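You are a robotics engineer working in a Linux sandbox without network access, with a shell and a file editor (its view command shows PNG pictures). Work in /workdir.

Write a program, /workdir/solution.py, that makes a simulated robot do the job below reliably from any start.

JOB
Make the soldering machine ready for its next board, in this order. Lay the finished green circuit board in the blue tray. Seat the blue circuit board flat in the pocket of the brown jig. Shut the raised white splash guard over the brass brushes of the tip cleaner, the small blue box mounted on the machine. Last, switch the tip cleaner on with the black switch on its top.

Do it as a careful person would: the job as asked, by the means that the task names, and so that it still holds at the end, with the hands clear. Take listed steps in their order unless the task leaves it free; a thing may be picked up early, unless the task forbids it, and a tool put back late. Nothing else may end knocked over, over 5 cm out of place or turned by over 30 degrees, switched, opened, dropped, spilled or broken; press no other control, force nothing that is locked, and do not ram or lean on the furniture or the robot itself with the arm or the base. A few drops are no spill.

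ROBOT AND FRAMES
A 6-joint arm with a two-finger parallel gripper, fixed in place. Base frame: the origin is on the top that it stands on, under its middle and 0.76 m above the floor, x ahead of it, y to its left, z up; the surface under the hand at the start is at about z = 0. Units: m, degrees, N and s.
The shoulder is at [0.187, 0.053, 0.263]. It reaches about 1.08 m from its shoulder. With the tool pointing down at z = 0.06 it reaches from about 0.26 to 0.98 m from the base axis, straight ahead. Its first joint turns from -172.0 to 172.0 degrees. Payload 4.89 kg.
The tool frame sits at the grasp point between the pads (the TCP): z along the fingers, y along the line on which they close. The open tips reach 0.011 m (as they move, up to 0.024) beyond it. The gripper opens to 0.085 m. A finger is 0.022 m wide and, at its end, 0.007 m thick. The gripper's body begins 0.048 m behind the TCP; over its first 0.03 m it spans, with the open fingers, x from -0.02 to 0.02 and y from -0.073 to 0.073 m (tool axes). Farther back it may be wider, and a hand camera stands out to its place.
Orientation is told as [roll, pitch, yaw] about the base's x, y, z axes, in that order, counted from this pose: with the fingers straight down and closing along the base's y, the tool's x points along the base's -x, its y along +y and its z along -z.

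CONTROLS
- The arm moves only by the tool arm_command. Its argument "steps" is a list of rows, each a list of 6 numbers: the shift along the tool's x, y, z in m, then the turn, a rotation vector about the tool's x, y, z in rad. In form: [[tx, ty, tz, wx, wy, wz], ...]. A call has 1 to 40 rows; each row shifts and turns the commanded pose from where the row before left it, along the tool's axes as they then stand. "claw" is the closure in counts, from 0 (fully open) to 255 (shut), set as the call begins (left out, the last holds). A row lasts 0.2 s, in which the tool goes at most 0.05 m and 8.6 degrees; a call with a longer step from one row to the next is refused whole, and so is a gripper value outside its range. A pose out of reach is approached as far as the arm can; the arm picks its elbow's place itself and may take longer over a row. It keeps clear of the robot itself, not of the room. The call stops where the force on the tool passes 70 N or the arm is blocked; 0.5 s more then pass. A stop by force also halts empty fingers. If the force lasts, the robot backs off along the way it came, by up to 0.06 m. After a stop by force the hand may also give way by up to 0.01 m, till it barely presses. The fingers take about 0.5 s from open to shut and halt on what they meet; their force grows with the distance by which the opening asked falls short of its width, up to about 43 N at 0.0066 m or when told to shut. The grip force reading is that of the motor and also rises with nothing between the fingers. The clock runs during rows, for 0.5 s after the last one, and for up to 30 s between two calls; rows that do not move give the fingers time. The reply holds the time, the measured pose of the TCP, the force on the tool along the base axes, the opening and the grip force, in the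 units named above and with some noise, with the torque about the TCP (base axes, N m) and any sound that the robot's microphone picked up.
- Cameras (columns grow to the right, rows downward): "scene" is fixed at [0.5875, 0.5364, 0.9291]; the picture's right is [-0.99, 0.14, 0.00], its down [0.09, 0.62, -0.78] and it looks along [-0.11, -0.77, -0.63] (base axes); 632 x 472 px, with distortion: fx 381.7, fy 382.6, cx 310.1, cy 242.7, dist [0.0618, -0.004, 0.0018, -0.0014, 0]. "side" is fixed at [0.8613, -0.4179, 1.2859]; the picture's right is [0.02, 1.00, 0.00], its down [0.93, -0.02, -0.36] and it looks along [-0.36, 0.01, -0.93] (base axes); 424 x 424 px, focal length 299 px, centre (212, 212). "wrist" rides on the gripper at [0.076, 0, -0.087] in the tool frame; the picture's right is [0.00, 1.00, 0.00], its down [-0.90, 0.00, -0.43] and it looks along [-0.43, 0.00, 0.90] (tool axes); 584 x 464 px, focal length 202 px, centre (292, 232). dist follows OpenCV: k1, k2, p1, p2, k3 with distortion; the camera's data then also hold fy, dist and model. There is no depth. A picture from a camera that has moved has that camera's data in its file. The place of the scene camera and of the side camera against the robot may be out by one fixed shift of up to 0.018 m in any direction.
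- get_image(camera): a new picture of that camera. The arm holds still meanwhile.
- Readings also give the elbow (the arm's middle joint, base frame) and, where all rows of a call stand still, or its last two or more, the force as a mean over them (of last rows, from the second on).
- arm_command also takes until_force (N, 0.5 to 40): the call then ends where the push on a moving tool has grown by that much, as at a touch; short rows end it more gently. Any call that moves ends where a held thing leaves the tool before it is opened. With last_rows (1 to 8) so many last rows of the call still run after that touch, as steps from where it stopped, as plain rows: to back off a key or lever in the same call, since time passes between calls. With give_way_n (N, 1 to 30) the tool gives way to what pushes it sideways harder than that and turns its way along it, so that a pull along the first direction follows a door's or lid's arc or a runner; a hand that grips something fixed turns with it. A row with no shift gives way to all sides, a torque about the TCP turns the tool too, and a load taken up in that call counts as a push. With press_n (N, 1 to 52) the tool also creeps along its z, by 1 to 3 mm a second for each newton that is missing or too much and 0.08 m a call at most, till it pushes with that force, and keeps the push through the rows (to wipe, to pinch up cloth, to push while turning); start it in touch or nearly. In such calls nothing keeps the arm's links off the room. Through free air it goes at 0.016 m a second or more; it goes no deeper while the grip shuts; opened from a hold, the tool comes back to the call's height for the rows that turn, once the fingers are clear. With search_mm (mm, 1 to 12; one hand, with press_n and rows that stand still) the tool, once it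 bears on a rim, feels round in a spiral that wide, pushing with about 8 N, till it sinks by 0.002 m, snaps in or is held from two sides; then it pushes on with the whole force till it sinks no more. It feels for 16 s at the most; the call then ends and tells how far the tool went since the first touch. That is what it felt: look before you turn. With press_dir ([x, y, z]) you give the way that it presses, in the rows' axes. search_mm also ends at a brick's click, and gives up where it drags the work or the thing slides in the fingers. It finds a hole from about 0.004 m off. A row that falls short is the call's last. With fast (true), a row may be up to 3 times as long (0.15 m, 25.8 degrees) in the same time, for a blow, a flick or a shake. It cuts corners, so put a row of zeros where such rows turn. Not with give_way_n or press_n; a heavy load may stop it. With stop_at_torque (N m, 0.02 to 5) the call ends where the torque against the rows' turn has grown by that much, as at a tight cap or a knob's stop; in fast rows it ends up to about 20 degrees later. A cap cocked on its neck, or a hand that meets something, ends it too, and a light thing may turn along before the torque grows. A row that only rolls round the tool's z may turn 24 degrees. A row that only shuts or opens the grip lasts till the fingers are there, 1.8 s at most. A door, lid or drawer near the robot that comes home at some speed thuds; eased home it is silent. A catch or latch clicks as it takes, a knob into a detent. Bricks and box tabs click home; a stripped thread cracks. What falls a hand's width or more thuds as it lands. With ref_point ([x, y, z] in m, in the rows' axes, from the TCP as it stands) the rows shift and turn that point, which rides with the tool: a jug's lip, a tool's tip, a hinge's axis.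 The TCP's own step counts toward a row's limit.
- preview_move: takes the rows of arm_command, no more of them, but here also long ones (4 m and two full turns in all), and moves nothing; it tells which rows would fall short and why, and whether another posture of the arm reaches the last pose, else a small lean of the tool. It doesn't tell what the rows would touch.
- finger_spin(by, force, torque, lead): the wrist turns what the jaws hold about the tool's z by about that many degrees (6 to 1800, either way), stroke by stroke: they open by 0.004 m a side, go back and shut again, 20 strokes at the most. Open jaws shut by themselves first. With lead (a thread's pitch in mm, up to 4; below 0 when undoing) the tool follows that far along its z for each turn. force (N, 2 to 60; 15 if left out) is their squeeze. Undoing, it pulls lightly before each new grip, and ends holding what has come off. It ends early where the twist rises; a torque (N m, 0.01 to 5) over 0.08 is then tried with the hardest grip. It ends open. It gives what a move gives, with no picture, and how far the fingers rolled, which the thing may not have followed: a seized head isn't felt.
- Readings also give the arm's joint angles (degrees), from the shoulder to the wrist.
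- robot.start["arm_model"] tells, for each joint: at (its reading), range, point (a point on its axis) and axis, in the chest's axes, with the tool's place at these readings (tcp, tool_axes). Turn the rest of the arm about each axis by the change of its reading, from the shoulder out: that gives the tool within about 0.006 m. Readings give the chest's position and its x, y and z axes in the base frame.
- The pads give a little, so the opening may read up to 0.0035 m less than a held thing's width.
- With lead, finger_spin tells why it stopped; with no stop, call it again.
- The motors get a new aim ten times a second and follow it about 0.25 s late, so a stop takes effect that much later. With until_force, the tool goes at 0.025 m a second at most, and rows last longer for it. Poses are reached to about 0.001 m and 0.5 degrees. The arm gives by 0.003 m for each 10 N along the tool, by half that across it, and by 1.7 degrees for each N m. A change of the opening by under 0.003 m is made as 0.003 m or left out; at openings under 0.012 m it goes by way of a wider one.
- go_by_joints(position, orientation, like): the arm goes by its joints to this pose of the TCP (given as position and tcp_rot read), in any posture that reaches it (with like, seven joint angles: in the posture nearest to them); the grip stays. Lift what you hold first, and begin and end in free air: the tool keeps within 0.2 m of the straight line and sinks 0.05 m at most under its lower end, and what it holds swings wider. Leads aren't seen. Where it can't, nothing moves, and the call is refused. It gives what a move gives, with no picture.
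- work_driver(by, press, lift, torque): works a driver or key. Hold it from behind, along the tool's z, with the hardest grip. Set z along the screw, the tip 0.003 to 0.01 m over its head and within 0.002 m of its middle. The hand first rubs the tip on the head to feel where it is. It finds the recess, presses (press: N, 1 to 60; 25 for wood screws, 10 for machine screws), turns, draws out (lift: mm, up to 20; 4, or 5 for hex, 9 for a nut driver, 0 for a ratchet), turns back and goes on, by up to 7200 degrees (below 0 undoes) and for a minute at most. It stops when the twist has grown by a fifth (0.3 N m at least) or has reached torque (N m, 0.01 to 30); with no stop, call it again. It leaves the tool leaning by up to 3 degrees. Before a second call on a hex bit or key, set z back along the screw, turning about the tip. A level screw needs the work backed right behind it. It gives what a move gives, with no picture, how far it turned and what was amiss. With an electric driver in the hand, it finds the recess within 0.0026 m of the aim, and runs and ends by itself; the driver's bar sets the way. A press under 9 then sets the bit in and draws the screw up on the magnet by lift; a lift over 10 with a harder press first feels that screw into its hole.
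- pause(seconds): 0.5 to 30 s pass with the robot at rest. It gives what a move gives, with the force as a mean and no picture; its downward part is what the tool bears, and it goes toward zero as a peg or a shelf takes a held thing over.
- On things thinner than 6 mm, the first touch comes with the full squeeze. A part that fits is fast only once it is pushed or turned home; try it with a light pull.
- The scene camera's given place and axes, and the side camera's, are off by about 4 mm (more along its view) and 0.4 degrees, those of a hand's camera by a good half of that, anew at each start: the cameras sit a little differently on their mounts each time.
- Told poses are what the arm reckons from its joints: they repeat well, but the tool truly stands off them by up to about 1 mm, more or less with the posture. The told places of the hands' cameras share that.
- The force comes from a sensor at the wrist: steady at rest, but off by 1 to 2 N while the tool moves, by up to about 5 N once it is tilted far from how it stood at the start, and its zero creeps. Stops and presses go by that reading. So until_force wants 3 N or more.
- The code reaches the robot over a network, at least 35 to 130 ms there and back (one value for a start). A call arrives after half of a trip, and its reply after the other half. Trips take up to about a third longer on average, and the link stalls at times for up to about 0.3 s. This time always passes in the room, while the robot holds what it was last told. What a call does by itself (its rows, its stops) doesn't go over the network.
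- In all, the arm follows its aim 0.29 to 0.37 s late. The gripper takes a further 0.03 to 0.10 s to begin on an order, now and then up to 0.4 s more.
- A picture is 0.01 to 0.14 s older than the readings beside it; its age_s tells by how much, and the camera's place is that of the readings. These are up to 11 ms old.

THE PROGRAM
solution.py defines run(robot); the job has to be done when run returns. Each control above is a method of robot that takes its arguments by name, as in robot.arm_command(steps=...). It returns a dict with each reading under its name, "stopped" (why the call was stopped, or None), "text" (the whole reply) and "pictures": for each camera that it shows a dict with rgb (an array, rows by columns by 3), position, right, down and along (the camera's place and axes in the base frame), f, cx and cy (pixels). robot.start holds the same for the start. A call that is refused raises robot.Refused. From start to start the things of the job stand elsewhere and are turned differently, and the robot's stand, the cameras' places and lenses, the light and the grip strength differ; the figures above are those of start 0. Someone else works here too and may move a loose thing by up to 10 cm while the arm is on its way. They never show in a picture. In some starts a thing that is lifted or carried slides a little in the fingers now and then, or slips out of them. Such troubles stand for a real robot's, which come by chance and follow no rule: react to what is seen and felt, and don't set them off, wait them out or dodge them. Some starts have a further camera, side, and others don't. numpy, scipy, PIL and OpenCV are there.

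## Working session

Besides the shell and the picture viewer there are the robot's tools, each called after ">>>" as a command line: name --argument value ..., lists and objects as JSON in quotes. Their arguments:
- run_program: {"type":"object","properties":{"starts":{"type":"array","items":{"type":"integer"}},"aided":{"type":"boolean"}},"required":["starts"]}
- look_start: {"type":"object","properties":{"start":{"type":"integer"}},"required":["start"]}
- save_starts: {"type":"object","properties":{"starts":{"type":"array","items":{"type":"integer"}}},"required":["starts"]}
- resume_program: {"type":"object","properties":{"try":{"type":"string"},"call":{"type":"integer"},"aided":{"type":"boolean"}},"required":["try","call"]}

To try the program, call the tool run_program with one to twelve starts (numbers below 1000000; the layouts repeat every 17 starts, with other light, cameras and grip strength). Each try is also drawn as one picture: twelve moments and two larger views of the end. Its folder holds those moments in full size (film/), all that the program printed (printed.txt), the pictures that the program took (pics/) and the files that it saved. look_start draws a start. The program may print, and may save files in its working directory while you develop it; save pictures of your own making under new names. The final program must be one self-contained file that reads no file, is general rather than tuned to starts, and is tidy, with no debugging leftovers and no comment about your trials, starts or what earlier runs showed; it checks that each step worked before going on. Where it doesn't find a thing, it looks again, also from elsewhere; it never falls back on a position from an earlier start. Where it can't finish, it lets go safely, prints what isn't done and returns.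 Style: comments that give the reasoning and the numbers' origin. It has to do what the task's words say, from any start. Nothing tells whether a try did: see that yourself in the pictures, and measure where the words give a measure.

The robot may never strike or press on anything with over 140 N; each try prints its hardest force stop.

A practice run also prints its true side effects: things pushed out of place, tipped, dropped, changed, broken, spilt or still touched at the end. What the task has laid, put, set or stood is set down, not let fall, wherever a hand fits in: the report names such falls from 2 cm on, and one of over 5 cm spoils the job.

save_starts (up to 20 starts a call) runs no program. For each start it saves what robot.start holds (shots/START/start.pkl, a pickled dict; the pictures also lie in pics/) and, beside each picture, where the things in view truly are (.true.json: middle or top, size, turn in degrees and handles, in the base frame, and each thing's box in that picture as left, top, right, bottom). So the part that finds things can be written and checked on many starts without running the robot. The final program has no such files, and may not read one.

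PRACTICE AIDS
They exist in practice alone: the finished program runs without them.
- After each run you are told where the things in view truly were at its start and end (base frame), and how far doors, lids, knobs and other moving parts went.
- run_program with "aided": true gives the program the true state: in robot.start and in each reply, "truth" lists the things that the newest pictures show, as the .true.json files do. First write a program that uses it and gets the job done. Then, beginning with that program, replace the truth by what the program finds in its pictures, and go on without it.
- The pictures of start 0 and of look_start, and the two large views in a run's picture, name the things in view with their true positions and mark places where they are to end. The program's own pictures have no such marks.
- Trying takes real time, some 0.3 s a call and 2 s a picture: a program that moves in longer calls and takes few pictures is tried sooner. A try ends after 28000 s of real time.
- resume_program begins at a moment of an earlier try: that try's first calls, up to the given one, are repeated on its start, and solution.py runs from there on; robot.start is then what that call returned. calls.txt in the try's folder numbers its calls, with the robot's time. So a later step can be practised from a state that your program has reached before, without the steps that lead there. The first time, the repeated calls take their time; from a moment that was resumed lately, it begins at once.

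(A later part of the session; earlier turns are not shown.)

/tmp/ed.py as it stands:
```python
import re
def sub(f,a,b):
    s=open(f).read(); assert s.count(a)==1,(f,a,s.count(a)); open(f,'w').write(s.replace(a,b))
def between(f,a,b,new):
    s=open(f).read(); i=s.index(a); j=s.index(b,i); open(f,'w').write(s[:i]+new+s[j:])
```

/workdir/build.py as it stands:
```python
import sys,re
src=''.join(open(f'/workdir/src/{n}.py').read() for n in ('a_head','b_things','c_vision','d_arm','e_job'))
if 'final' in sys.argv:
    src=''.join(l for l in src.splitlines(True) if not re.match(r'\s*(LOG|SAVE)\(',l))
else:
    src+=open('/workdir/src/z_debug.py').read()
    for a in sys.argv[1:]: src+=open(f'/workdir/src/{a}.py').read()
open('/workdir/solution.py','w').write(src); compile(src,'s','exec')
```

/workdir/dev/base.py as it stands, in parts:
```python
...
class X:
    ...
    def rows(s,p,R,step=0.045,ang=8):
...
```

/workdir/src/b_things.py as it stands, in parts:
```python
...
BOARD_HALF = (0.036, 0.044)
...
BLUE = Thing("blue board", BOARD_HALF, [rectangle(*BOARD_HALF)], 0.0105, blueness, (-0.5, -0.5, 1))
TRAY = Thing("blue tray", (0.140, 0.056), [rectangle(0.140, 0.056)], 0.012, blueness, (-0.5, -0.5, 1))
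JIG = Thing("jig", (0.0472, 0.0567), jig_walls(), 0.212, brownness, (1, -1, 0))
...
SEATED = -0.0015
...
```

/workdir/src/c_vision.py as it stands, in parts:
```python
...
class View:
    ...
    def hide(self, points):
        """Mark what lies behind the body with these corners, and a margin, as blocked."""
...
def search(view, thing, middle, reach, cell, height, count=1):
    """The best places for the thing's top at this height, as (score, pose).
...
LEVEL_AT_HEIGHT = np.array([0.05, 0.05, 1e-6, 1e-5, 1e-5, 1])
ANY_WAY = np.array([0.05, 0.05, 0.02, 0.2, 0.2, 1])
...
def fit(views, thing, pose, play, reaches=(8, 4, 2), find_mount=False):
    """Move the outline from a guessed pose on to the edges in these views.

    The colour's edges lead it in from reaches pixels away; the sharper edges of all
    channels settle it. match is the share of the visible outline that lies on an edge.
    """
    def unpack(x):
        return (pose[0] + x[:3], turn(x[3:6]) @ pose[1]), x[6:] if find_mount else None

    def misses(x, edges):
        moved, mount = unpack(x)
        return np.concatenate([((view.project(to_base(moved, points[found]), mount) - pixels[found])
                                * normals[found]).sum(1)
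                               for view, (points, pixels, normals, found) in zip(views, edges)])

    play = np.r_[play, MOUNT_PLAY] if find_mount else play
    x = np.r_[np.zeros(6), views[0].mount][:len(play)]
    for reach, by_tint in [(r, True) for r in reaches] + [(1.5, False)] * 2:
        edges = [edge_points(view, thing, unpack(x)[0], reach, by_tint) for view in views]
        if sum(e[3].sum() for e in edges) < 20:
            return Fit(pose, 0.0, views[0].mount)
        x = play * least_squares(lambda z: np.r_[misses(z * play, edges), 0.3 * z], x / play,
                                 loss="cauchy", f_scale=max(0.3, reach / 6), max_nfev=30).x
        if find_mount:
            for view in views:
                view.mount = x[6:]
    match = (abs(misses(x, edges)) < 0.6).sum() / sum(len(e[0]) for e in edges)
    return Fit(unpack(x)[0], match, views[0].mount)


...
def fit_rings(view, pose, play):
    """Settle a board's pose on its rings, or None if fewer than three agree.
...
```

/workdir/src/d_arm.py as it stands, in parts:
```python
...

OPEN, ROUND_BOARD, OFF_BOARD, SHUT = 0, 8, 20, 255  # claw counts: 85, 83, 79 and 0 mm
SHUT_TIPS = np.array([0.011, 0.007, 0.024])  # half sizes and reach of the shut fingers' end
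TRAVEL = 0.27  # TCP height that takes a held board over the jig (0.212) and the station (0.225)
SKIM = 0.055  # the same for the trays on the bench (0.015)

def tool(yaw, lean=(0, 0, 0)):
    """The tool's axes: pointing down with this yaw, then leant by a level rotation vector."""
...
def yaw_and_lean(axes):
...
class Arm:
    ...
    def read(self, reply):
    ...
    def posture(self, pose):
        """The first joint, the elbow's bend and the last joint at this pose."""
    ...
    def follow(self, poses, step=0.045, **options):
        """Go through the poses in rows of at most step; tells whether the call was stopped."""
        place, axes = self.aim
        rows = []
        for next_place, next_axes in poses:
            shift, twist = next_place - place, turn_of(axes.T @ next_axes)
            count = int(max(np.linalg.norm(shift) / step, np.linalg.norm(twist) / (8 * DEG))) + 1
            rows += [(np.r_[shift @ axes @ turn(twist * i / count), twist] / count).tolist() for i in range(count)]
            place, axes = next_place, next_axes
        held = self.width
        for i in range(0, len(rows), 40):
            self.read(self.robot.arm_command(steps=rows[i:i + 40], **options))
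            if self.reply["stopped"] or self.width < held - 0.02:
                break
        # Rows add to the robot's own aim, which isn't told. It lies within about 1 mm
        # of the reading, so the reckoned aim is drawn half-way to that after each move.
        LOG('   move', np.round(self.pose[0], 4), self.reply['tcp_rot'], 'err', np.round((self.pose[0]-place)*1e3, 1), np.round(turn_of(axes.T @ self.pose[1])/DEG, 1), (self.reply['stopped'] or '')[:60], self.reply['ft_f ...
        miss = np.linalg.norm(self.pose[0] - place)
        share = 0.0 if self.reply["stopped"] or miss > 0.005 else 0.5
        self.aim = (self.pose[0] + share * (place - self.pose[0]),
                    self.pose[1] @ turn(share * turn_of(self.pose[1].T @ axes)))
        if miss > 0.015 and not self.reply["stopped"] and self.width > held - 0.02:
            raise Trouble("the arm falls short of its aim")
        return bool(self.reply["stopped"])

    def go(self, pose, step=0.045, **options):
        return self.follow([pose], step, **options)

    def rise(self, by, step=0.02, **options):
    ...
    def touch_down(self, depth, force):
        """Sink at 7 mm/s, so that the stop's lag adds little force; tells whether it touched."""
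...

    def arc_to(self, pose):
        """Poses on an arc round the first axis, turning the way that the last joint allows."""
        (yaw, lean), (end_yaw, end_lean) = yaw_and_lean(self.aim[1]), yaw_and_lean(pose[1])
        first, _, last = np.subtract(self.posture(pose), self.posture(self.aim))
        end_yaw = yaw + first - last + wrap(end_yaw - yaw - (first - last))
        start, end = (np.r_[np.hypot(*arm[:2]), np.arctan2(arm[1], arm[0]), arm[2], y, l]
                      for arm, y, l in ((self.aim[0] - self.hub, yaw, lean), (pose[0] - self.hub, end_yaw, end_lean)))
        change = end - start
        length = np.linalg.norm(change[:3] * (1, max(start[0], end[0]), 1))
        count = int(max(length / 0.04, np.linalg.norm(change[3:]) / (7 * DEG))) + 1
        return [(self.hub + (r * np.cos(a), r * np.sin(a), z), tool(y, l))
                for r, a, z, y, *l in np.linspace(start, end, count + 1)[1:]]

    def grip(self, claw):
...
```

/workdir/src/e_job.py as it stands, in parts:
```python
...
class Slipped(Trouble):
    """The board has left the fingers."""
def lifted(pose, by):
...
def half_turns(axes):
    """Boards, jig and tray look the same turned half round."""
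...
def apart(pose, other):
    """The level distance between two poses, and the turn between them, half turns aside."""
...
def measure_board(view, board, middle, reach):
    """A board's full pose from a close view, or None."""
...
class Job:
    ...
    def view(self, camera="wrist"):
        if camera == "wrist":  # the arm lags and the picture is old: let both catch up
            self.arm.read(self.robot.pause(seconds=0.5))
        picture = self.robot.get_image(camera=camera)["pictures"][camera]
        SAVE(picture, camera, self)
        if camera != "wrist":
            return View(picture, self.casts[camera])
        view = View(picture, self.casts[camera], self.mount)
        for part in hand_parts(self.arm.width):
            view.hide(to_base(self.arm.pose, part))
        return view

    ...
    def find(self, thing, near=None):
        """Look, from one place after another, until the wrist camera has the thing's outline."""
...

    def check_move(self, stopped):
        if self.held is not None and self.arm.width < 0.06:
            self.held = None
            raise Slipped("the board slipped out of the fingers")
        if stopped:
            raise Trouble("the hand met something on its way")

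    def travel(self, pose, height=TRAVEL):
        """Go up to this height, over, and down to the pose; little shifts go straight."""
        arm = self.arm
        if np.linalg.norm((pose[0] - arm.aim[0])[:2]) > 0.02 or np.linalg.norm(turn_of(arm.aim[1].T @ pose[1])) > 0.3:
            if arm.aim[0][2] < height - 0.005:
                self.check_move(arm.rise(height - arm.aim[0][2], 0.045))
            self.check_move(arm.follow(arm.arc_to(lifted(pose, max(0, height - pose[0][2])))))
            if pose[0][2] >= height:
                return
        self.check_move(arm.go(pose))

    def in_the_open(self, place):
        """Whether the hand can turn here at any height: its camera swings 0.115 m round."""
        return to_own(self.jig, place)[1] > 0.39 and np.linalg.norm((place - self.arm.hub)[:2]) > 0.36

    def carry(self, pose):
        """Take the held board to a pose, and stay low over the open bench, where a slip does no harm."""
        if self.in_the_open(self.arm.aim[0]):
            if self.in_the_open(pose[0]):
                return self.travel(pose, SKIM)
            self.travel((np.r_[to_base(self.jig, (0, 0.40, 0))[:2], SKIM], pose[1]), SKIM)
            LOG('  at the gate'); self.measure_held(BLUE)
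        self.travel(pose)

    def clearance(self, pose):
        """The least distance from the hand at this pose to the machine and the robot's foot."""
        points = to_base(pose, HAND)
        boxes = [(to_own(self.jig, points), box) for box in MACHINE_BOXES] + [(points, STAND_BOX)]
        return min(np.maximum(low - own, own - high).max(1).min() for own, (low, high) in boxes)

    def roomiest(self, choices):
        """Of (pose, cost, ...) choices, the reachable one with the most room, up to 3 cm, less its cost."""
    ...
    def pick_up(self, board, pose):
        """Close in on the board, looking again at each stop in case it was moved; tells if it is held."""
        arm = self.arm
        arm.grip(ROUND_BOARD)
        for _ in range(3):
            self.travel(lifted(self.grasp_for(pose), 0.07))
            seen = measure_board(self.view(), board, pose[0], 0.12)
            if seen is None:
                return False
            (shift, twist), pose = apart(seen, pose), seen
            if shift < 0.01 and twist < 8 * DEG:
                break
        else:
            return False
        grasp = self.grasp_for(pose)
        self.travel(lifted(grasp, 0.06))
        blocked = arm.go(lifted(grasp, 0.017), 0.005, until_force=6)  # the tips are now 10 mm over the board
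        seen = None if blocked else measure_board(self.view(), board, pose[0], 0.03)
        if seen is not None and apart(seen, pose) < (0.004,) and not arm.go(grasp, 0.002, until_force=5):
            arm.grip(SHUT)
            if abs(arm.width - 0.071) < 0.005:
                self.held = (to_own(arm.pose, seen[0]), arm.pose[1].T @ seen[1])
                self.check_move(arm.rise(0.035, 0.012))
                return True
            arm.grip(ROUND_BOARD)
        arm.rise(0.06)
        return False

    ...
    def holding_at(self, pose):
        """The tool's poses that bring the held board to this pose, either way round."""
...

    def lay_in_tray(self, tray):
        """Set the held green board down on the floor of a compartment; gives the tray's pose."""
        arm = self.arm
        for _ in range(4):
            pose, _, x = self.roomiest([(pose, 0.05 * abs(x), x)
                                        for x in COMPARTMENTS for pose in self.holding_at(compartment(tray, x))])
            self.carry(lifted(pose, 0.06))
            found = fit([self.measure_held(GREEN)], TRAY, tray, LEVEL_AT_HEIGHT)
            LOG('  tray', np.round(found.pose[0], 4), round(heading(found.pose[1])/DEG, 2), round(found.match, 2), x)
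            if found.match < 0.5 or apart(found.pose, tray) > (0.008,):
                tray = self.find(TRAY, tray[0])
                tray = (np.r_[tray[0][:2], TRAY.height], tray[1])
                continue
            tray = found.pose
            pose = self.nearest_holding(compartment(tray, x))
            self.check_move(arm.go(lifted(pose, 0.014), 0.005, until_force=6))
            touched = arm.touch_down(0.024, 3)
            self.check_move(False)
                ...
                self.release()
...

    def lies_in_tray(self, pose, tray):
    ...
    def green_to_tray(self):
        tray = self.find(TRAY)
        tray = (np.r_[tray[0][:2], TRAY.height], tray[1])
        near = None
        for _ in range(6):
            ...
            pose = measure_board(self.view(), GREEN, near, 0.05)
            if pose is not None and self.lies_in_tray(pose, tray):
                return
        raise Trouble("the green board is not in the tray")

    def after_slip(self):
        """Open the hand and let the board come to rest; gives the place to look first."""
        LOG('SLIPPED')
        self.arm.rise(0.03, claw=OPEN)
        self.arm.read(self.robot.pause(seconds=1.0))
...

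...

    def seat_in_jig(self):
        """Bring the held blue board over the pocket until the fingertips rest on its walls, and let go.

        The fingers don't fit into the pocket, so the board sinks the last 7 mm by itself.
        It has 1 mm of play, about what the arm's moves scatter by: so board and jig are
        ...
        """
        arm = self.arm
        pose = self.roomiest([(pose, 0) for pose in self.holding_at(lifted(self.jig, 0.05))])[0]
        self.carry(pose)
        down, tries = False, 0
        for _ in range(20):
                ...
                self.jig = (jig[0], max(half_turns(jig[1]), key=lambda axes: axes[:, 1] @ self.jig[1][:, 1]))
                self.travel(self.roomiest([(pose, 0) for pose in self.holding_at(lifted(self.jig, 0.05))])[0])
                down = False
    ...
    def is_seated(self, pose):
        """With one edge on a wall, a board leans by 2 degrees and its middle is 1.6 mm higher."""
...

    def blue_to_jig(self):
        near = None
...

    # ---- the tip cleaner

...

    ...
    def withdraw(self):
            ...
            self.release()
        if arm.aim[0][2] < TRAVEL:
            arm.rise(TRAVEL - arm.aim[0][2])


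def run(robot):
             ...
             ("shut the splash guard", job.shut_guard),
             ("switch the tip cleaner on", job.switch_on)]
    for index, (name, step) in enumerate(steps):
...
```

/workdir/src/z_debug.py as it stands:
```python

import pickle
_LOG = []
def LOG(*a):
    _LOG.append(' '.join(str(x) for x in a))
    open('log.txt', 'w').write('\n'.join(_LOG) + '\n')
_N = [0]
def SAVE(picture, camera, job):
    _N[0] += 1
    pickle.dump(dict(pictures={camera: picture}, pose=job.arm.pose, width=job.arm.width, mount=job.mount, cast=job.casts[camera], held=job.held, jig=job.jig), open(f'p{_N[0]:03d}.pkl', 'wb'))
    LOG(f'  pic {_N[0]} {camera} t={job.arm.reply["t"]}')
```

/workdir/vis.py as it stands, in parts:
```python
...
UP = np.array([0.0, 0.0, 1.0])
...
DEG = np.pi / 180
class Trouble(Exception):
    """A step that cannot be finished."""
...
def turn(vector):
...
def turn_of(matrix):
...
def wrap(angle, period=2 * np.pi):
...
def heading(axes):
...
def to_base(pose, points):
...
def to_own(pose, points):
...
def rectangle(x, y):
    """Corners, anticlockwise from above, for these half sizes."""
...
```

```bash
cd /workdir && cat > /tmp/a.py <<'E'
import sys; sys.path.insert(0,'/tmp')
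from ed import *
B,C,D,J=[f'/workdir/src/{n}.py' for n in ('b_things','c_vision','d_arm','e_job')]
sub(B,'(0.140, 0.056), [rectangle(0.140, 0.056)]','(0.1387, 0.0555), [rectangle(0.1387, 0.0555)]')
sub(C,'''    match = (abs(misses(x, edges)) < 0.6).sum() / sum(len(e[0]) for e in edges)
''','''    near = 0.6 + 0.0003 * views[0].picture["f"] / np.linalg.norm(views[0].place - pose[0])  # grain and sizes' error
    match = (abs(misses(x, edges)) < near).sum() / sum(len(e[0]) for e in edges)
''')
sub(D,'''OPEN, ROUND_BOARD, OFF_BOARD, SHUT = 0, 8, 20, 255  # claw counts: 85, 83, 79 and 0 mm
''','''# Claw counts for 85, 83, 79, 61, 40 and 0 mm. On a board, 61 mm gives the full squeeze,
# yet the fingers don't snap shut on one that slips.
OPEN, ROUND_BOARD, OFF_BOARD, HOLD, TWO_TIPS, SHUT = 0, 8, 20, 75, 140, 255
''')
sub(D,'''TRAVEL = 0.27  # TCP height that takes a held board over the jig (0.212) and the station (0.225)
SKIM = 0.055  # the same for the trays on the bench (0.015)''','''# TCP heights that take a held board over the station (0.225), the jig (0.212) and the trays (0.015).
TRAVEL, OVER_JIG, SKIM = 0.27, 0.245, 0.05''')
between(D,"        held = self.width\n","    def go(self","""        for i in range(0, len(rows), 40):
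            self.read(self.robot.arm_command(steps=rows[i:i + 40], **options))
            if self.reply["stopped"]:
                break
        # Rows add to the robot's own aim, which isn't told. It lies within about 1 mm
        # of the reading, so the reckoned aim is drawn half-way to that after each move.
        LOG('   move', np.round(self.pose[0], 4), self.reply['tcp_rot'], 'err', np.round((self.pose[0]-place)*1e3, 1), np.round(turn_of(axes.T @ self.pose[1])/DEG, 1), (self.reply['stopped'] or '')[:60], self.reply['ft_force'], self.width, [l for l in self.reply['text'].split('\\n') if 'heard' in l], self.reply['t'])
        miss = np.linalg.norm(self.pose[0] - place)
        share = 0.0 if self.reply["stopped"] or miss > 0.005 or "press_n" in options else 0.5
        self.aim = (self.pose[0] + share * (place - self.pose[0]),
                    self.pose[1] @ turn(share * turn_of(self.pose[1].T @ axes)))
        if miss > 0.02 and not self.reply["stopped"] and "press_n" not in options:
            raise Trouble("the arm falls short of its aim")
        return bool(self.reply["stopped"])

""")
sub(D,'''    def arc_to(self, pose):
        """Poses on an arc round the first axis, turning the way that the last joint allows."""
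        (yaw, lean), (end_yaw, end_lean) = yaw_and_lean(self.aim[1]), yaw_and_lean(pose[1])
        first, _, last = np.subtract(self.posture(pose), self.posture(self.aim))''','''    def arc(self, begin, pose):
        """Poses on an arc round the first axis, turning the way that the last joint allows."""
        (yaw, lean), (end_yaw, end_lean) = yaw_and_lean(begin[1]), yaw_and_lean(pose[1])
        first, _, last = np.subtract(self.posture(pose), self.posture(begin))''')
sub(D,"((self.aim[0] - self.hub, yaw, lean)","((begin[0] - self.hub, yaw, lean)")
between(J,"    def check_move(self","    def clearance(",'''    def check_move(self, stopped):
        if self.held is not None and (self.arm.width < 0.067 or "left the tool" in str(self.arm.reply["stopped"])):
            self.held = None
            raise Slipped("the board slipped out of the fingers")
        if stopped:
            raise Trouble("the hand met something on its way")

    def travel(self, pose, height=TRAVEL):
        """Go up to this height, over, and down to the pose; little shifts go straight."""
        aim, way = self.arm.aim, []
        if np.linalg.norm((pose[0] - aim[0])[:2]) > 0.02 or np.linalg.norm(turn_of(aim[1].T @ pose[1])) > 0.3:
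            begin, end = (lifted(p, max(0, height - p[0][2])) for p in (aim, pose))
            way = [begin, *self.arm.arc(begin, end)]
            if height - pose[0][2] > 0.03:  # the arm lags and cuts corners: let it arrive before it sinks
                way.append(end)
        self.check_move(self.arm.follow(way + [pose]))

    def carry(self, pose):
        """Take the held board to a pose, as low as it can go, so that a slip does least harm."""
        start, end = to_own(self.jig, [self.arm.aim[0], pose[0]])
        # The hand can turn at any height where it has 0.14 m to the machine and the robot's foot.
        free = [own[1] > 0.395 and np.linalg.norm((place - self.arm.hub)[:2]) > 0.36
                for own, place in ((start, self.arm.aim[0]), (end, pose[0]))]
        if all(free):
            self.travel(pose, SKIM)
        elif free[0] and end[1] < 0.2:
            # Climb between the two trays, then cross the machine's front over its table.
            gate, front = (np.r_[to_base(self.jig, (x, y, 0))[:2], z] for x, y, z in ((0.06, 0.42, SKIM), (0.01, 0.29, OVER_JIG)))
            self.travel((gate, pose[1]), SKIM)
            self.check_move(self.arm.follow([(front, pose[1]), lifted(pose, max(0, OVER_JIG - pose[0][2]))]))
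        else:
            self.travel(pose, OVER_JIG if max(start[0], end[0]) < 0.15 else TRAVEL)

''')
sub(J,'''            self.arm.read(self.robot.pause(seconds=0.5))
''','''            self.arm.read(self.robot.pause(seconds=0.5))
            self.check_move(False)
''')
sub(J,'''            arm.grip(SHUT)
            if abs(arm.width - 0.071) < 0.005:''','''            arm.grip(HOLD)
            if abs(arm.width - 0.072) < 0.004:''')
sub(J,"self.check_move(arm.rise(0.035, 0.012))","self.check_move(arm.rise(0.025, 0.012))")
sub(J,'''            if pose is not None and self.lies_in_tray(pose, tray):
                return
''','''            tray = self.find_tray(tray)
            if pose is not None and self.lies_in_tray(pose, tray):
                return
''')
sub(J,'''        tray = self.find(TRAY)
        tray = (np.r_[tray[0][:2], TRAY.height], tray[1])
''','''        tray = self.find_tray()
''')
sub(J,'''                tray = self.find(TRAY, tray[0])
                tray = (np.r_[tray[0][:2], TRAY.height], tray[1])
''','''                tray = self.find_tray(tray)
''')
sub(J,'''    def lay_in_tray(self''','''    def drag(self, pose, goal):
        """Slide a board toward a goal under two fingertips, whose rubber grips better than its feet."""
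        arm = self.arm
        arm.grip(TWO_TIPS)
        over, _, axes = self.roomiest([((pose[0] + 0.022 * UP, tool(heading(axes) + np.pi / 2)), 0, axes)
                                       for axes in half_turns(pose[1])])
        self.travel(lifted(over, 0.03))
        if arm.go(lifted(over, 0.012), 0.01, until_force=5) or arm.touch_down(0.022, 3):
            shift = np.r_[(goal[0] - pose[0])[:2], 0]
            twist = turn(wrap(heading(goal[1]) - heading(axes), np.pi) * UP)
            arm.go((arm.aim[0] + shift, twist @ arm.aim[1]), max(np.linalg.norm(shift) / 20, 0.0005), press_n=4)
        arm.rise(0.012, 0.004)
        arm.rise(0.04, claw=OPEN)

    def find_tray(self, tray=None):
        place, axes = self.find(TRAY, tray and tray[0])
        return np.r_[place[:2], TRAY.height], axes

    def lay_in_tray(self''')
sub(J,'''        pose = self.roomiest([(pose, 0) for pose in self.holding_at(lifted(self.jig, 0.05))])[0]
        self.carry(pose)
''','''        self.carry(self.over_pocket())
''')
sub(J,"self.travel(self.roomiest([(pose, 0) for pose in self.holding_at(lifted(self.jig, 0.05))])[0])","self.travel(self.over_pocket())")
sub(J,"    def seat_in_jig(self):",'''    def over_pocket(self):
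        return self.roomiest([(pose, 0) for pose in self.holding_at(lifted(self.jig, 0.028))])[0]

    def seat_in_jig(self):''')
sub(J,"sinks the last 7 mm","sinks the last 11 mm")
between(J,"    def blue_to_jig(self):","    # ---- the tip cleaner",'''    def settle_in_jig(self):
        """Look at a board that lies on the jig, and ease it into the pocket; tells whether it is seated."""
        for attempt in range(6):
            self.travel(self.roomiest([((self.jig[0] + axes @ (0, -0.015, 0.06), axes @ tool(np.pi / 2)), 0)
                                       for axes in half_turns(self.jig[1])])[0], OVER_JIG)
            view = self.view()
            pose = fit_rings(view, lifted(self.jig, SEATED), ANY_WAY) or measure_board(view, BLUE, self.jig[0], 0.06)
            if pose is None or apart(pose, self.jig)[0] > 0.03 or apart(pose, self.jig)[1] > 35 * DEG:
                return False
            view.hide(to_base(pose, rectangle(*BOARD_HALF)))
            self.jig = fit([view], JIG, self.jig, LEVEL_AT_HEIGHT, reaches=(2,)).pose
            if self.is_seated(pose):
                return True
            # Aim past the middle, more each time: the fingers give, and the pocket's wall stops the board.
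            beyond = np.r_[(self.jig[0] - pose[0])[:2], 0]
            beyond *= (0.001 + 0.0005 * attempt) / np.linalg.norm(beyond)
            self.drag(pose, (self.jig[0] + beyond, self.jig[1]))
        return False

    def blue_to_jig(self):
        near = None
        for _ in range(8):
            pose = self.find(BLUE, near)
            near = pose[0]
            try:
                if not self.pick_up(BLUE, pose):
                    continue
                self.seat_in_jig()
                near = self.jig[0]
            except Slipped:
                near = self.after_slip()
            if np.linalg.norm((near - self.jig[0])[:2]) < 0.1 and self.settle_in_jig():
                return
        raise Trouble("the blue board is not seated")

''')
sub(J,'''        if arm.aim[0][2] < TRAVEL:
            arm.rise(TRAVEL - arm.aim[0][2])
''','''        arm.rise(max(0, 0.42 - arm.aim[0][2]), 0.04)
''')
sub(J,'''             ("switch the tip cleaner on", job.switch_on)]''','''             ("switch the tip cleaner on", job.switch_on),
             ("take the hand away", job.withdraw)]''')
sub(J,"        LOG('SLIPPED')\n","        LOG('SLIPPED', np.round(to_own(self.jig, self.arm.pose[0]), 3))\n")
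sub(J,"self.arm.rise(0.03, claw=OPEN)","self.arm.rise(0.03)\n        self.arm.grip(OPEN)")
E
python /tmp/a.py && python build.py && cat > summ.py <<'E'
import sys,glob,re
for d in sorted(glob.glob(f'/workdir/runs/{sys.argv[1]}_start*'),key=lambda d:int(d.split('start')[1])):
    L=open(d+'/log.txt').read().split('\n')
    held=[re.search(r'held \[\s*(\S+)\s+(\S+)\s+(\S+?)\s*\]',l)[3] for l in L if l.startswith('  held')]
    g=lambda k:[l for l in L if l.startswith(k)]
    print(d.split('start')[1],'pics',len(g('  pic')),'held',' '.join(held),'| slips',[l[8:] for l in g('SLIP')],'| tray',[l.split()[-2] for l in g('  tray [')],
      '| over',[l.split()[-2] for l in g('  rel')],'| seat',[max(c[2] for c in eval(l[10:])) for l in g('  seated?')],'| cl',[l.split()[1:3] for l in g('  cleaner')],'| guard',[l.split()[2] for l in g('  guard')],'| rock',[l[9:] for l in g('  rocker')])
E
sed -n '/def travel/,/def carry/p' src/e_job.py | head -3
```

```text
    def travel(self, pose, height=TRAVEL):
        """Go up to this height, over, and down to the pose; little shifts go straight."""
        aim, way = self.arm.aim, []
```

```bash
cd /workdir && cat > /tmp/a.py <<'E'
import sys; sys.path.insert(0,'/tmp')
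from ed import *
B,C,D,J=[f'/workdir/src/{n}.py' for n in ('b_things','c_vision','d_arm','e_job')]
sub(J,'''            way = [begin, *self.arm.arc(begin, end)]
            if height - pose[0][2] > 0.03:  # the arm lags and cuts corners: let it arrive before it sinks
                way.append(end)
''','''            way = [begin, begin, *self.arm.arc(begin, end), end, end]  # still rows, or the arm cuts the corners
''')
E
python /tmp/a.py && python build.py
```

```text
(no output)
```

>>> run_program --starts '[1,5,6,7,8,9]' --aided true

```text
start 1: the program ran to its end; ended at 207 s after 127 calls; force stops 0; side effects: none; picture: runs/015_start1/film.png
truly, at the start (base frame, m): circuit board middle [0.619, -0.023, 0.186], turned -163.0 degrees; blue board tray top [0.334, 0.09, 0.003], turned -135.0 degrees; circuit board middle [0.517, 0.525, 0.006], turned -69.0 degrees; jig pocket top [0.761, -0.104, 0.2], turned -135.0 degrees; splash guard middle [0.985, -0.187, 0.295], turned to 90.0 degrees (shut 0.0, open 105.0); tip cleaner switch middle [1.031, -0.118, 0.254], turned to -12.0 degrees (shut -12.0, open 12.0)
truly, at the end (base frame, m): circuit board middle [0.397, 0.153, 0.009], turned -45.0 degrees; blue board tray top [0.334, 0.09, 0.003], turned -135.0 degrees; circuit board middle [0.762, -0.105, 0.206], turned -135.0 degrees; jig pocket top [0.761, -0.104, 0.2], turned -135.0 degrees; splash guard middle [0.959, -0.162, 0.253], turned to -0.0 degrees (shut 0.0, open 105.0); tip cleaner switch middle [1.03, -0.118, 0.254], turned to 12.0 degrees (shut -12.0, open 12.0); left brass roller brush middle [0.977, -0.132, 0.233], turned to 13895.7 degrees (shut 0.0, open 360.0); right brass roller brush middle [0.96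, -0.149, 0.233], turned to 13895.7 degrees (shut 0.0, open 360.0); dross tray middle [0.963, -0.145, 0.202], turned -135.0 degrees; soldering iron middle [0.851, 0.039, 0.145], turned -135.0 degrees; board jig middle [0.761, -0.104, 0.196], turned -135.0 degrees; cleaner signal lead middle [1.123, -0.083, 0.097]; cleaner motor lead middle [1.143, -0.087, 0.102]; station cord middle [1.004, 0.083, 0.086]; soldering station middle [0.94, 0.209, 0.169], turned -135.0 degrees; sliding table middle [0.675, -0.108, 0.169], slid to 0.0 (shut 0.0, open 0.38)
truly, parts that move: splash guard turns from 0 (shut) to 105 (open) degrees: 90 at the start, -0 to 90 on the way, -0 at the end; tip cleaner switch turns from -12 (shut) to 12 (open) degrees: -12 at the start, -12 to 12 on the way, 12 at the end; sliding table slides from 0 (shut) to 380 (open) mm: 0 at the start, 0 to 0 on the way, 0 at the end; right brass roller brush turns from 0 (shut) to 360 (open) degrees: 0 at the start, 0 to 13895.7 on the way, 13895.7 at the end; left brass roller brush turns from 0 (shut) to 360 (open) degrees: 0 at the start, 0 to 13895.7 on the way, 13895.7 at the end; blue in button slides from 0 (shut) to 3 (open) mm: -0 at the start, -0 to -0 on the way, -0 at the end; green cycle button slides from 0 (shut) to 3 (open) mm: -0 at the start, -0 to -0 on the way, -0 at the end; white out button slides from 0 (shut) to 3 (open) mm: -0 at the start, -0 to -0 on the way, -0 at the end
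Done: measure the machine.
Done: lay the green board in the blue tray.
Done: seat the blue board in the jig.
Done: shut the splash guard.
Done: switch the tip cleaner on.
Done: take the hand away.

start 5: the program ran to its end; ended at 173 s after 118 calls; force stops 0; side effects: none; picture: runs/015_start5/film.png
truly, at the start (base frame, m): circuit board middle [0.335, -0.442, 0.186], turned -91.0 degrees; blue board tray top [0.3, -0.18, 0.003], turned -180.0 degrees; circuit board middle [0.581, 0.027, 0.006], turned 96.0 degrees; jig pocket top [0.465, -0.612, 0.2], turned -180.0 degrees; splash guard middle [0.564, -0.829, 0.295], turned to 90.0 degrees (shut 0.0, open 105.0); tip cleaner switch middle [0.645, -0.812, 0.254], turned to -12.0 degrees (shut -12.0, open 12.0); sliding table middle [0.4, -0.553, 0.169], slid to 0.0 (shut 0.0, open 0.38)
truly, at the end (base frame, m): circuit board middle [0.388, -0.18, 0.009], turned -90.0 degrees; blue board tray top [0.3, -0.18, 0.003], turned 180.0 degrees; circuit board middle [0.464, -0.612, 0.206], turned 0.0 degrees; jig pocket top [0.465, -0.612, 0.2], turned -180.0 degrees; splash guard middle [0.564, -0.793, 0.253], turned to -0.0 degrees (shut 0.0, open 105.0); tip cleaner switch middle [0.645, -0.812, 0.254], turned to 11.9 degrees (shut -12.0, open 12.0); left brass roller brush middle [0.598, -0.784, 0.233], turned to 12731.9 degrees (shut 0.0, open 360.0); right brass roller brush middle [0.574, -0.784, 0.233], turned to 12731.9 degrees (shut 0.0, open 360.0); dross tray middle [0.579, -0.784, 0.202], turned -180.0 degrees; soldering iron middle [0.629, -0.574, 0.145], turned 180.0 degrees; board jig middle [0.465, -0.612, 0.196], turned -180.0 degrees; cleaner signal lead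 middle [0.736, -0.853, 0.097]; cleaner motor lead middle [0.747, -0.87, 0.102]; soldering station middle [0.812, -0.517, 0.169], turned 180.0 degrees; sliding table middle [0.4, -0.553, 0.169], slid to 0.0 (shut 0.0, open 0.38); controller cord middle [0.745, -0.668, 0.026]
truly, parts that move: splash guard turns from 0 (shut) to 105 (open) degrees: 90 at the start, -0 to 90 on the way, -0 at the end; tip cleaner switch turns from -12 (shut) to 12 (open) degrees: -12 at the start, -12 to 11.9 on the way, 11.9 at the end; sliding table slides from 0 (shut) to 380 (open) mm: 0 at the start, 0 to 0 on the way, 0 at the end; right brass roller brush turns from 0 (shut) to 360 (open) degrees: 0 at the start, 0 to 12731.9 on the way, 12731.9 at the end; left brass roller brush turns from 0 (shut) to 360 (open) degrees: 0 at the start, 0 to 12731.9 on the way, 12731.9 at the end; soldering station switch turns from -12 (shut) to 12 (open) degrees: -12 at the start, -12 to -12 on the way, -12 at the end; red emergency stop slides from 0 (shut) to 6 (open) mm: 0 at the start, 0 to 0 on the way, 0 at the end; green cycle button slides from 0 (shut) to 3 (open) mm: -0 at the start, -0 to -0 on the way, -0 at the end
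Done: measure the machine.
Done: lay the green board in the blue tray.
Done: seat the blue board in the jig.
Done: shut the splash guard.
Done: switch the tip cleaner on.
Done: take the hand away.

start 6: the program ran to its end; ended at 208 s after 136 calls; force stops 0; side effects: none; picture: runs/015_start6/film.png
truly, at the start (base frame, m): circuit board middle [0.777, -0.039, 0.186], turned -117.0 degrees; blue board tray top [0.548, -0.301, 0.003], turned -45.0 degrees; circuit board middle [0.28, -0.317, 0.006], turned -168.0 degrees; jig pocket top [0.741, 0.125, 0.2], turned -45.0 degrees; splash guard middle [0.824, 0.349, 0.295], turned to 90.0 degrees (shut 0.0, open 105.0); tip cleaner switch middle [0.754, 0.394, 0.254], turned to -12.0 degrees (shut -12.0, open 12.0); soldering station middle [0.427, 0.303, 0.169], turned -45.0 degrees
truly, at the end (base frame, m): circuit board middle [0.548, -0.3, 0.009], turned -135.0 degrees; blue board tray top [0.548, -0.301, 0.003], turned -45.0 degrees; circuit board middle [0.741, 0.125, 0.206], turned -45.0 degrees; jig pocket top [0.741, 0.125, 0.2], turned -45.0 degrees; splash guard middle [0.798, 0.323, 0.253], turned to -0.0 degrees (shut 0.0, open 105.0); tip cleaner switch middle [0.755, 0.394, 0.254], turned to 12.0 degrees (shut -12.0, open 12.0); left brass roller brush middle [0.768, 0.34, 0.233], turned to 12866.1 degrees (shut 0.0, open 360.0); right brass roller brush middle [0.785, 0.323, 0.233], turned to 12866.1 degrees (shut 0.0, open 360.0); dross tray middle [0.782, 0.327, 0.202], turned -45.0 degrees; soldering iron middle [0.598, 0.214, 0.145], turned -45.0 degrees; board jig middle [0.741, 0.125, 0.196], turned -45.0 degrees; cleaner signal lead middle [0.719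, 0.487, 0.097]; cleaner motor lead middle [0.724, 0.507, 0.102]; station cord middle [0.553, 0.368, 0.086]; soldering station middle [0.427, 0.303, 0.169], turned -45.0 degrees; sliding table middle [0.745, 0.038, 0.169], slid to 0.0 (shut 0.0, open 0.38)
truly, parts that move: splash guard turns from 0 (shut) to 105 (open) degrees: 90 at the start, -0 to 90 on the way, -0 at the end; tip cleaner switch turns from -12 (shut) to 12 (open) degrees: -12 at the start, -12 to 12 on the way, 12 at the end; sliding table slides from 0 (shut) to 380 (open) mm: 0 at the start, 0 to 0 on the way, 0 at the end; right brass roller brush turns from 0 (shut) to 360 (open) degrees: 0 at the start, 0 to 12866.1 on the way, 12866.1 at the end; left brass roller brush turns from 0 (shut) to 360 (open) degrees: 0 at the start, 0 to 12866.1 on the way, 12866.1 at the end; red emergency stop slides from 0 (shut) to 6 (open) mm: 0 at the start, 0 to 0 on the way, 0 at the end; green cycle button slides from 0 (shut) to 3 (open) mm: -0 at the start, -0 to -0 on the way, -0 at the end; blue in button slides from 0 (shut) to 3 (open) mm: -0 at the start, -0 to -0 on the way, -0 at the end
Done: measure the machine.
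Done: lay the green board in the blue tray.
Done: seat the blue board in the jig.
Done: shut the splash guard.
Done: switch the tip cleaner on.
Done: take the hand away.

start 7: the program ran to its end; ended at 174 s after 118 calls; force stops 0; side effects: none; picture: runs/015_start7/film.png
truly, at the start (base frame, m): circuit board middle [0.415, -0.462, 0.186], turned 36.0 degrees; blue board tray top [0.3, -0.144, 0.003], turned -180.0 degrees; circuit board middle [0.784, 0.006, 0.006], turned -46.0 degrees; jig pocket top [0.465, -0.612, 0.2], turned -180.0 degrees; splash guard middle [0.564, -0.829, 0.295], turned to 90.0 degrees (shut 0.0, open 105.0)
truly, at the end (base frame, m): circuit board middle [0.389, -0.143, 0.009], turned 90.0 degrees; blue board tray top [0.3, -0.144, 0.003], turned 180.0 degrees; circuit board middle [0.465, -0.612, 0.206], turned -180.0 degrees; jig pocket top [0.464, -0.612, 0.2], turned 180.0 degrees; splash guard middle [0.564, -0.793, 0.253], turned to -0.0 degrees (shut 0.0, open 105.0); tip cleaner switch middle [0.645, -0.812, 0.254], turned to 11.9 degrees (shut -12.0, open 12.0); left brass roller brush middle [0.598, -0.784, 0.233], turned to 12463.3 degrees (shut 0.0, open 360.0); right brass roller brush middle [0.574, -0.784, 0.233], turned to 12463.3 degrees (shut 0.0, open 360.0); dross tray middle [0.579, -0.784, 0.202], turned -180.0 degrees; soldering iron middle [0.629, -0.574, 0.145], turned 180.0 degrees; board jig middle [0.464, -0.612, 0.196], turned 180.0 degrees; cleaner signal lead middle [0.736, -0.853, 0.097]; cleaner motor lead middle [0.747, -0.87, 0.102]; soldering station middle [0.812, -0.517, 0.169], turned 180.0 degrees; sliding table middle [0.4, -0.553, 0.169], slid to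 0.0 (shut 0.0, open 0.38); iron cable middle [0.841, -0.772, 0.049]
truly, parts that move: splash guard turns from 0 (shut) to 105 (open) degrees: 90 at the start, -0 to 90 on the way, -0 at the end; sliding table slides from 0 (shut) to 380 (open) mm: 0 at the start, 0 to 0 on the way, 0 at the end; right brass roller brush turns from 0 (shut) to 360 (open) degrees: 0 at the start, 0 to 12463.3 on the way, 12463.3 at the end; left brass roller brush turns from 0 (shut) to 360 (open) degrees: 0 at the start, 0 to 12463.3 on the way, 12463.3 at the end; soldering station switch turns from -12 (shut) to 12 (open) degrees: -12 at the start, -12 to -12 on the way, -12 at the end; tip cleaner switch turns from -12 (shut) to 12 (open) degrees: -12 at the start, -12 to 11.9 on the way, 11.9 at the end; red emergency stop slides from 0 (shut) to 6 (open) mm: 0 at the start, 0 to 0 on the way, 0 at the end; green cycle button slides from 0 (shut) to 3 (open) mm: -0 at the start, -0 to -0 on the way, -0 at the end
Done: measure the machine.
Done: lay the green board in the blue tray.
Done: seat the blue board in the jig.
Done: shut the splash guard.
Done: switch the tip cleaner on.
Done: take the hand away.

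start 8: the program ran to its end; ended at 166 s after 113 calls; force stops 0; side effects: none; picture: runs/015_start8/film.png
truly, at the start (base frame, m): circuit board middle [0.408, -0.466, 0.186], turned -88.0 degrees; blue board tray top [0.236, -0.235, 0.003], turned -180.0 degrees; circuit board middle [0.781, -0.109, 0.006], turned -117.0 degrees; jig pocket top [0.465, -0.612, 0.2], turned -180.0 degrees; splash guard middle [0.564, -0.829, 0.295], turned to 90.0 degrees (shut 0.0, open 105.0); sliding table middle [0.4, -0.553, 0.169], slid to 0.0 (shut 0.0, open 0.38)
truly, at the end (base frame, m): circuit board middle [0.324, -0.235, 0.009], turned -90.0 degrees; blue board tray top [0.236, -0.235, 0.003], turned 180.0 degrees; circuit board middle [0.464, -0.612, 0.206], turned 180.0 degrees; jig pocket top [0.465, -0.612, 0.2], turned 180.0 degrees; splash guard middle [0.564, -0.793, 0.253], turned to -0.0 degrees (shut 0.0, open 105.0); tip cleaner switch middle [0.645, -0.812, 0.254], turned to 11.9 degrees (shut -12.0, open 12.0); left brass roller brush middle [0.598, -0.784, 0.233], turned to 12149.9 degrees (shut 0.0, open 360.0); right brass roller brush middle [0.574, -0.784, 0.233], turned to 12149.9 degrees (shut 0.0, open 360.0); dross tray middle [0.579, -0.784, 0.202], turned -180.0 degrees; soldering iron middle [0.629, -0.574, 0.145], turned 180.0 degrees; board jig middle [0.465, -0.612, 0.196], turned 180.0 degrees; cleaner signal lead middle [0.736, -0.853, 0.097]; cleaner motor lead middle [0.747, -0.87, 0.102]; station cord middle [0.769, -0.652, 0.086]; soldering station middle [0.812, -0.517, 0.169], turned 180.0 degrees; sliding table middle [0.4, -0.553, 0.169], slid to 0.0 (shut 0.0, open 0.38)
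truly, parts that move: splash guard turns from 0 (shut) to 105 (open) degrees: 90 at the start, -0 to 90 on the way, -0 at the end; sliding table slides from 0 (shut) to 380 (open) mm: 0 at the start, 0 to 0 on the way, 0 at the end; right brass roller brush turns from 0 (shut) to 360 (open) degrees: 0 at the start, 0 to 12149.9 on the way, 12149.9 at the end; left brass roller brush turns from 0 (shut) to 360 (open) degrees: 0 at the start, 0 to 12149.9 on the way, 12149.9 at the end; soldering station switch turns from -12 (shut) to 12 (open) degrees: -12 at the start, -12 to -12 on the way, -12 at the end; tip cleaner switch turns from -12 (shut) to 12 (open) degrees: -12 at the start, -12 to 11.9 on the way, 11.9 at the end; red emergency stop slides from 0 (shut) to 6 (open) mm: 0 at the start, 0 to 0 on the way, 0 at the end; green cycle button slides from 0 (shut) to 3 (open) mm: -0 at the start, -0 to -0 on the way, -0 at the end
Done: measure the machine.
Done: lay the green board in the blue tray.
Done: seat the blue board in the jig.
Done: shut the splash guard.
Done: switch the tip cleaner on.
Done: take the hand away.

start 9: the program ran to its end; ended at 167 s after 113 calls; force stops 0; side effects: none; picture: runs/015_start9/film.png
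truly, at the start (base frame, m): circuit board middle [0.534, -0.199, 0.186], turned 120.0 degrees; blue board tray top [0.344, 0.011, 0.003], turned -135.0 degrees; circuit board middle [0.306, 0.391, 0.006], turned 33.0 degrees; jig pocket top [0.69, -0.175, 0.2], turned -135.0 degrees; splash guard middle [0.914, -0.258, 0.295], turned to 90.0 degrees (shut 0.0, open 105.0); tip cleaner switch middle [0.96, -0.189, 0.254], turned to -12.0 degrees (shut -12.0, open 12.0)
truly, at the end (base frame, m): circuit board middle [0.405, 0.074, 0.009], turned 135.0 degrees; blue board tray top [0.344, 0.011, 0.003], turned -135.0 degrees; circuit board middle [0.691, -0.175, 0.206], turned -136.0 degrees; jig pocket top [0.69, -0.175, 0.2], turned -135.0 degrees; splash guard middle [0.889, -0.233, 0.253], turned to -0.0 degrees (shut 0.0, open 105.0); tip cleaner switch middle [0.959, -0.189, 0.254], turned to 11.9 degrees (shut -12.0, open 12.0); left brass roller brush middle [0.906, -0.203, 0.233], turned to 12172.3 degrees (shut 0.0, open 360.0); right brass roller brush middle [0.889, -0.22, 0.233], turned to 12172.3 degrees (shut 0.0, open 360.0); dross tray middle [0.893, -0.216, 0.202], turned -135.0 degrees; soldering iron middle [0.78, -0.032, 0.145], turned -135.0 degrees; board jig middle [0.69, -0.175, 0.196], turned -135.0 degrees; cleaner signal lead middle [1.053, -0.154, 0.097]; cleaner motor lead middle [1.073, -0.158, 0.102]; station cord middle [0.934, 0.012, 0.086]; soldering station middle [0.869, 0.139, 0.169], turned -135.0 degrees; sliding table middle [0.604, -0.179, 0.169], slid to 0.0 (shut 0.0, open 0.38)
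truly, parts that move: splash guard turns from 0 (shut) to 105 (open) degrees: 90 at the start, -0 to 90 on the way, -0 at the end; tip cleaner switch turns from -12 (shut) to 12 (open) degrees: -12 at the start, -12 to 11.9 on the way, 11.9 at the end; sliding table slides from 0 (shut) to 380 (open) mm: 0 at the start, 0 to 0 on the way, 0 at the end; right brass roller brush turns from 0 (shut) to 360 (open) degrees: 0 at the start, 0 to 12172.3 on the way, 12172.3 at the end; left brass roller brush turns from 0 (shut) to 360 (open) degrees: 0 at the start, 0 to 12172.3 on the way, 12172.3 at the end; red emergency stop slides from 0 (shut) to 6 (open) mm: 0 at the start, 0 to 0 on the way, 0 at the end; green cycle button slides from 0 (shut) to 3 (open) mm: -0 at the start, -0 to -0 on the way, -0 at the end; blue in button slides from 0 (shut) to 3 (open) mm: -0 at the start, -0 to -0 on the way, -0 at the end
Done: measure the machine.
Done: lay the green board in the blue tray.
Done: seat the blue board in the jig.
Done: shut the splash guard.
Done: switch the tip cleaner on.
Done: take the hand away.
```

```bash
cd /workdir; python summ.py 015
```

```text
1 pics 34 held 13. | slips ['[-0.002 -0.001  0.035]'] | tray ['0.99'] | over [] | seat [15.0, 2.0, -1.4] | cl [['0.9', '0.94']] | guard ['0.0024'] | rock ['0.94 [-1.4 -1.4 -0. ]', '0.94 [-3.4 -1.4 -0. ]']
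5 pics 35 held 6.3 8.8 8.6 9. | slips [] | tray ['1.0'] | over ['0.58', '-0.36', '-0.58'] | seat [-0.5] | cl [['0.91', '0.85']] | guard ['0.0034'] | rock ['0.94 [-1.2 -1.4 -0. ]', '0.95 [-3.4 -1.2 -0. ]']
6 pics 38 held 7. 6.7 6.9 6.9 | slips ['[-0.165  0.433  0.034]'] | tray ['1.0'] | over ['3.43', '-0.0', '-0.79'] | seat [-0.9] | cl [['0.91', '0.92']] | guard ['0.0032'] | rock ['0.92 [-0.6 -0.8 -0. ]', '0.94 [-3.  -0.6 -0. ]']
7 pics 35 held 7.4 7.1 6.8 6.7 | slips [] | tray ['1.0'] | over ['-0.05', '-0.44', '-0.95'] | seat [-0.9] | cl [['0.91', '0.74']] | guard ['0.0035'] | rock ['0.94 [-0.6 -0.8 -0. ]', '0.93 [-2.8 -1.  -0. ]']
8 pics 34 held 6.6 6.5 6.6 | slips [] | tray ['1.0'] | over ['0.68', '-0.63'] | seat [-1.1] | cl [['0.92', '0.74']] | guard ['0.0033'] | rock ['0.89 [-0.6 -1.  -0. ]', '0.88 [-2.8 -1.2 -0. ]']
9 pics 34 held 8.5 6.8 7. | slips [] | tray ['1.0'] | over ['0.18', '-0.68'] | seat [-0.5] | cl [['0.9', '0.78']] | guard ['0.0026'] | rock ['0.94 [-0.4 -1.8 -0. ]', '0.95 [-2.6 -1.6 -0. ]']
```

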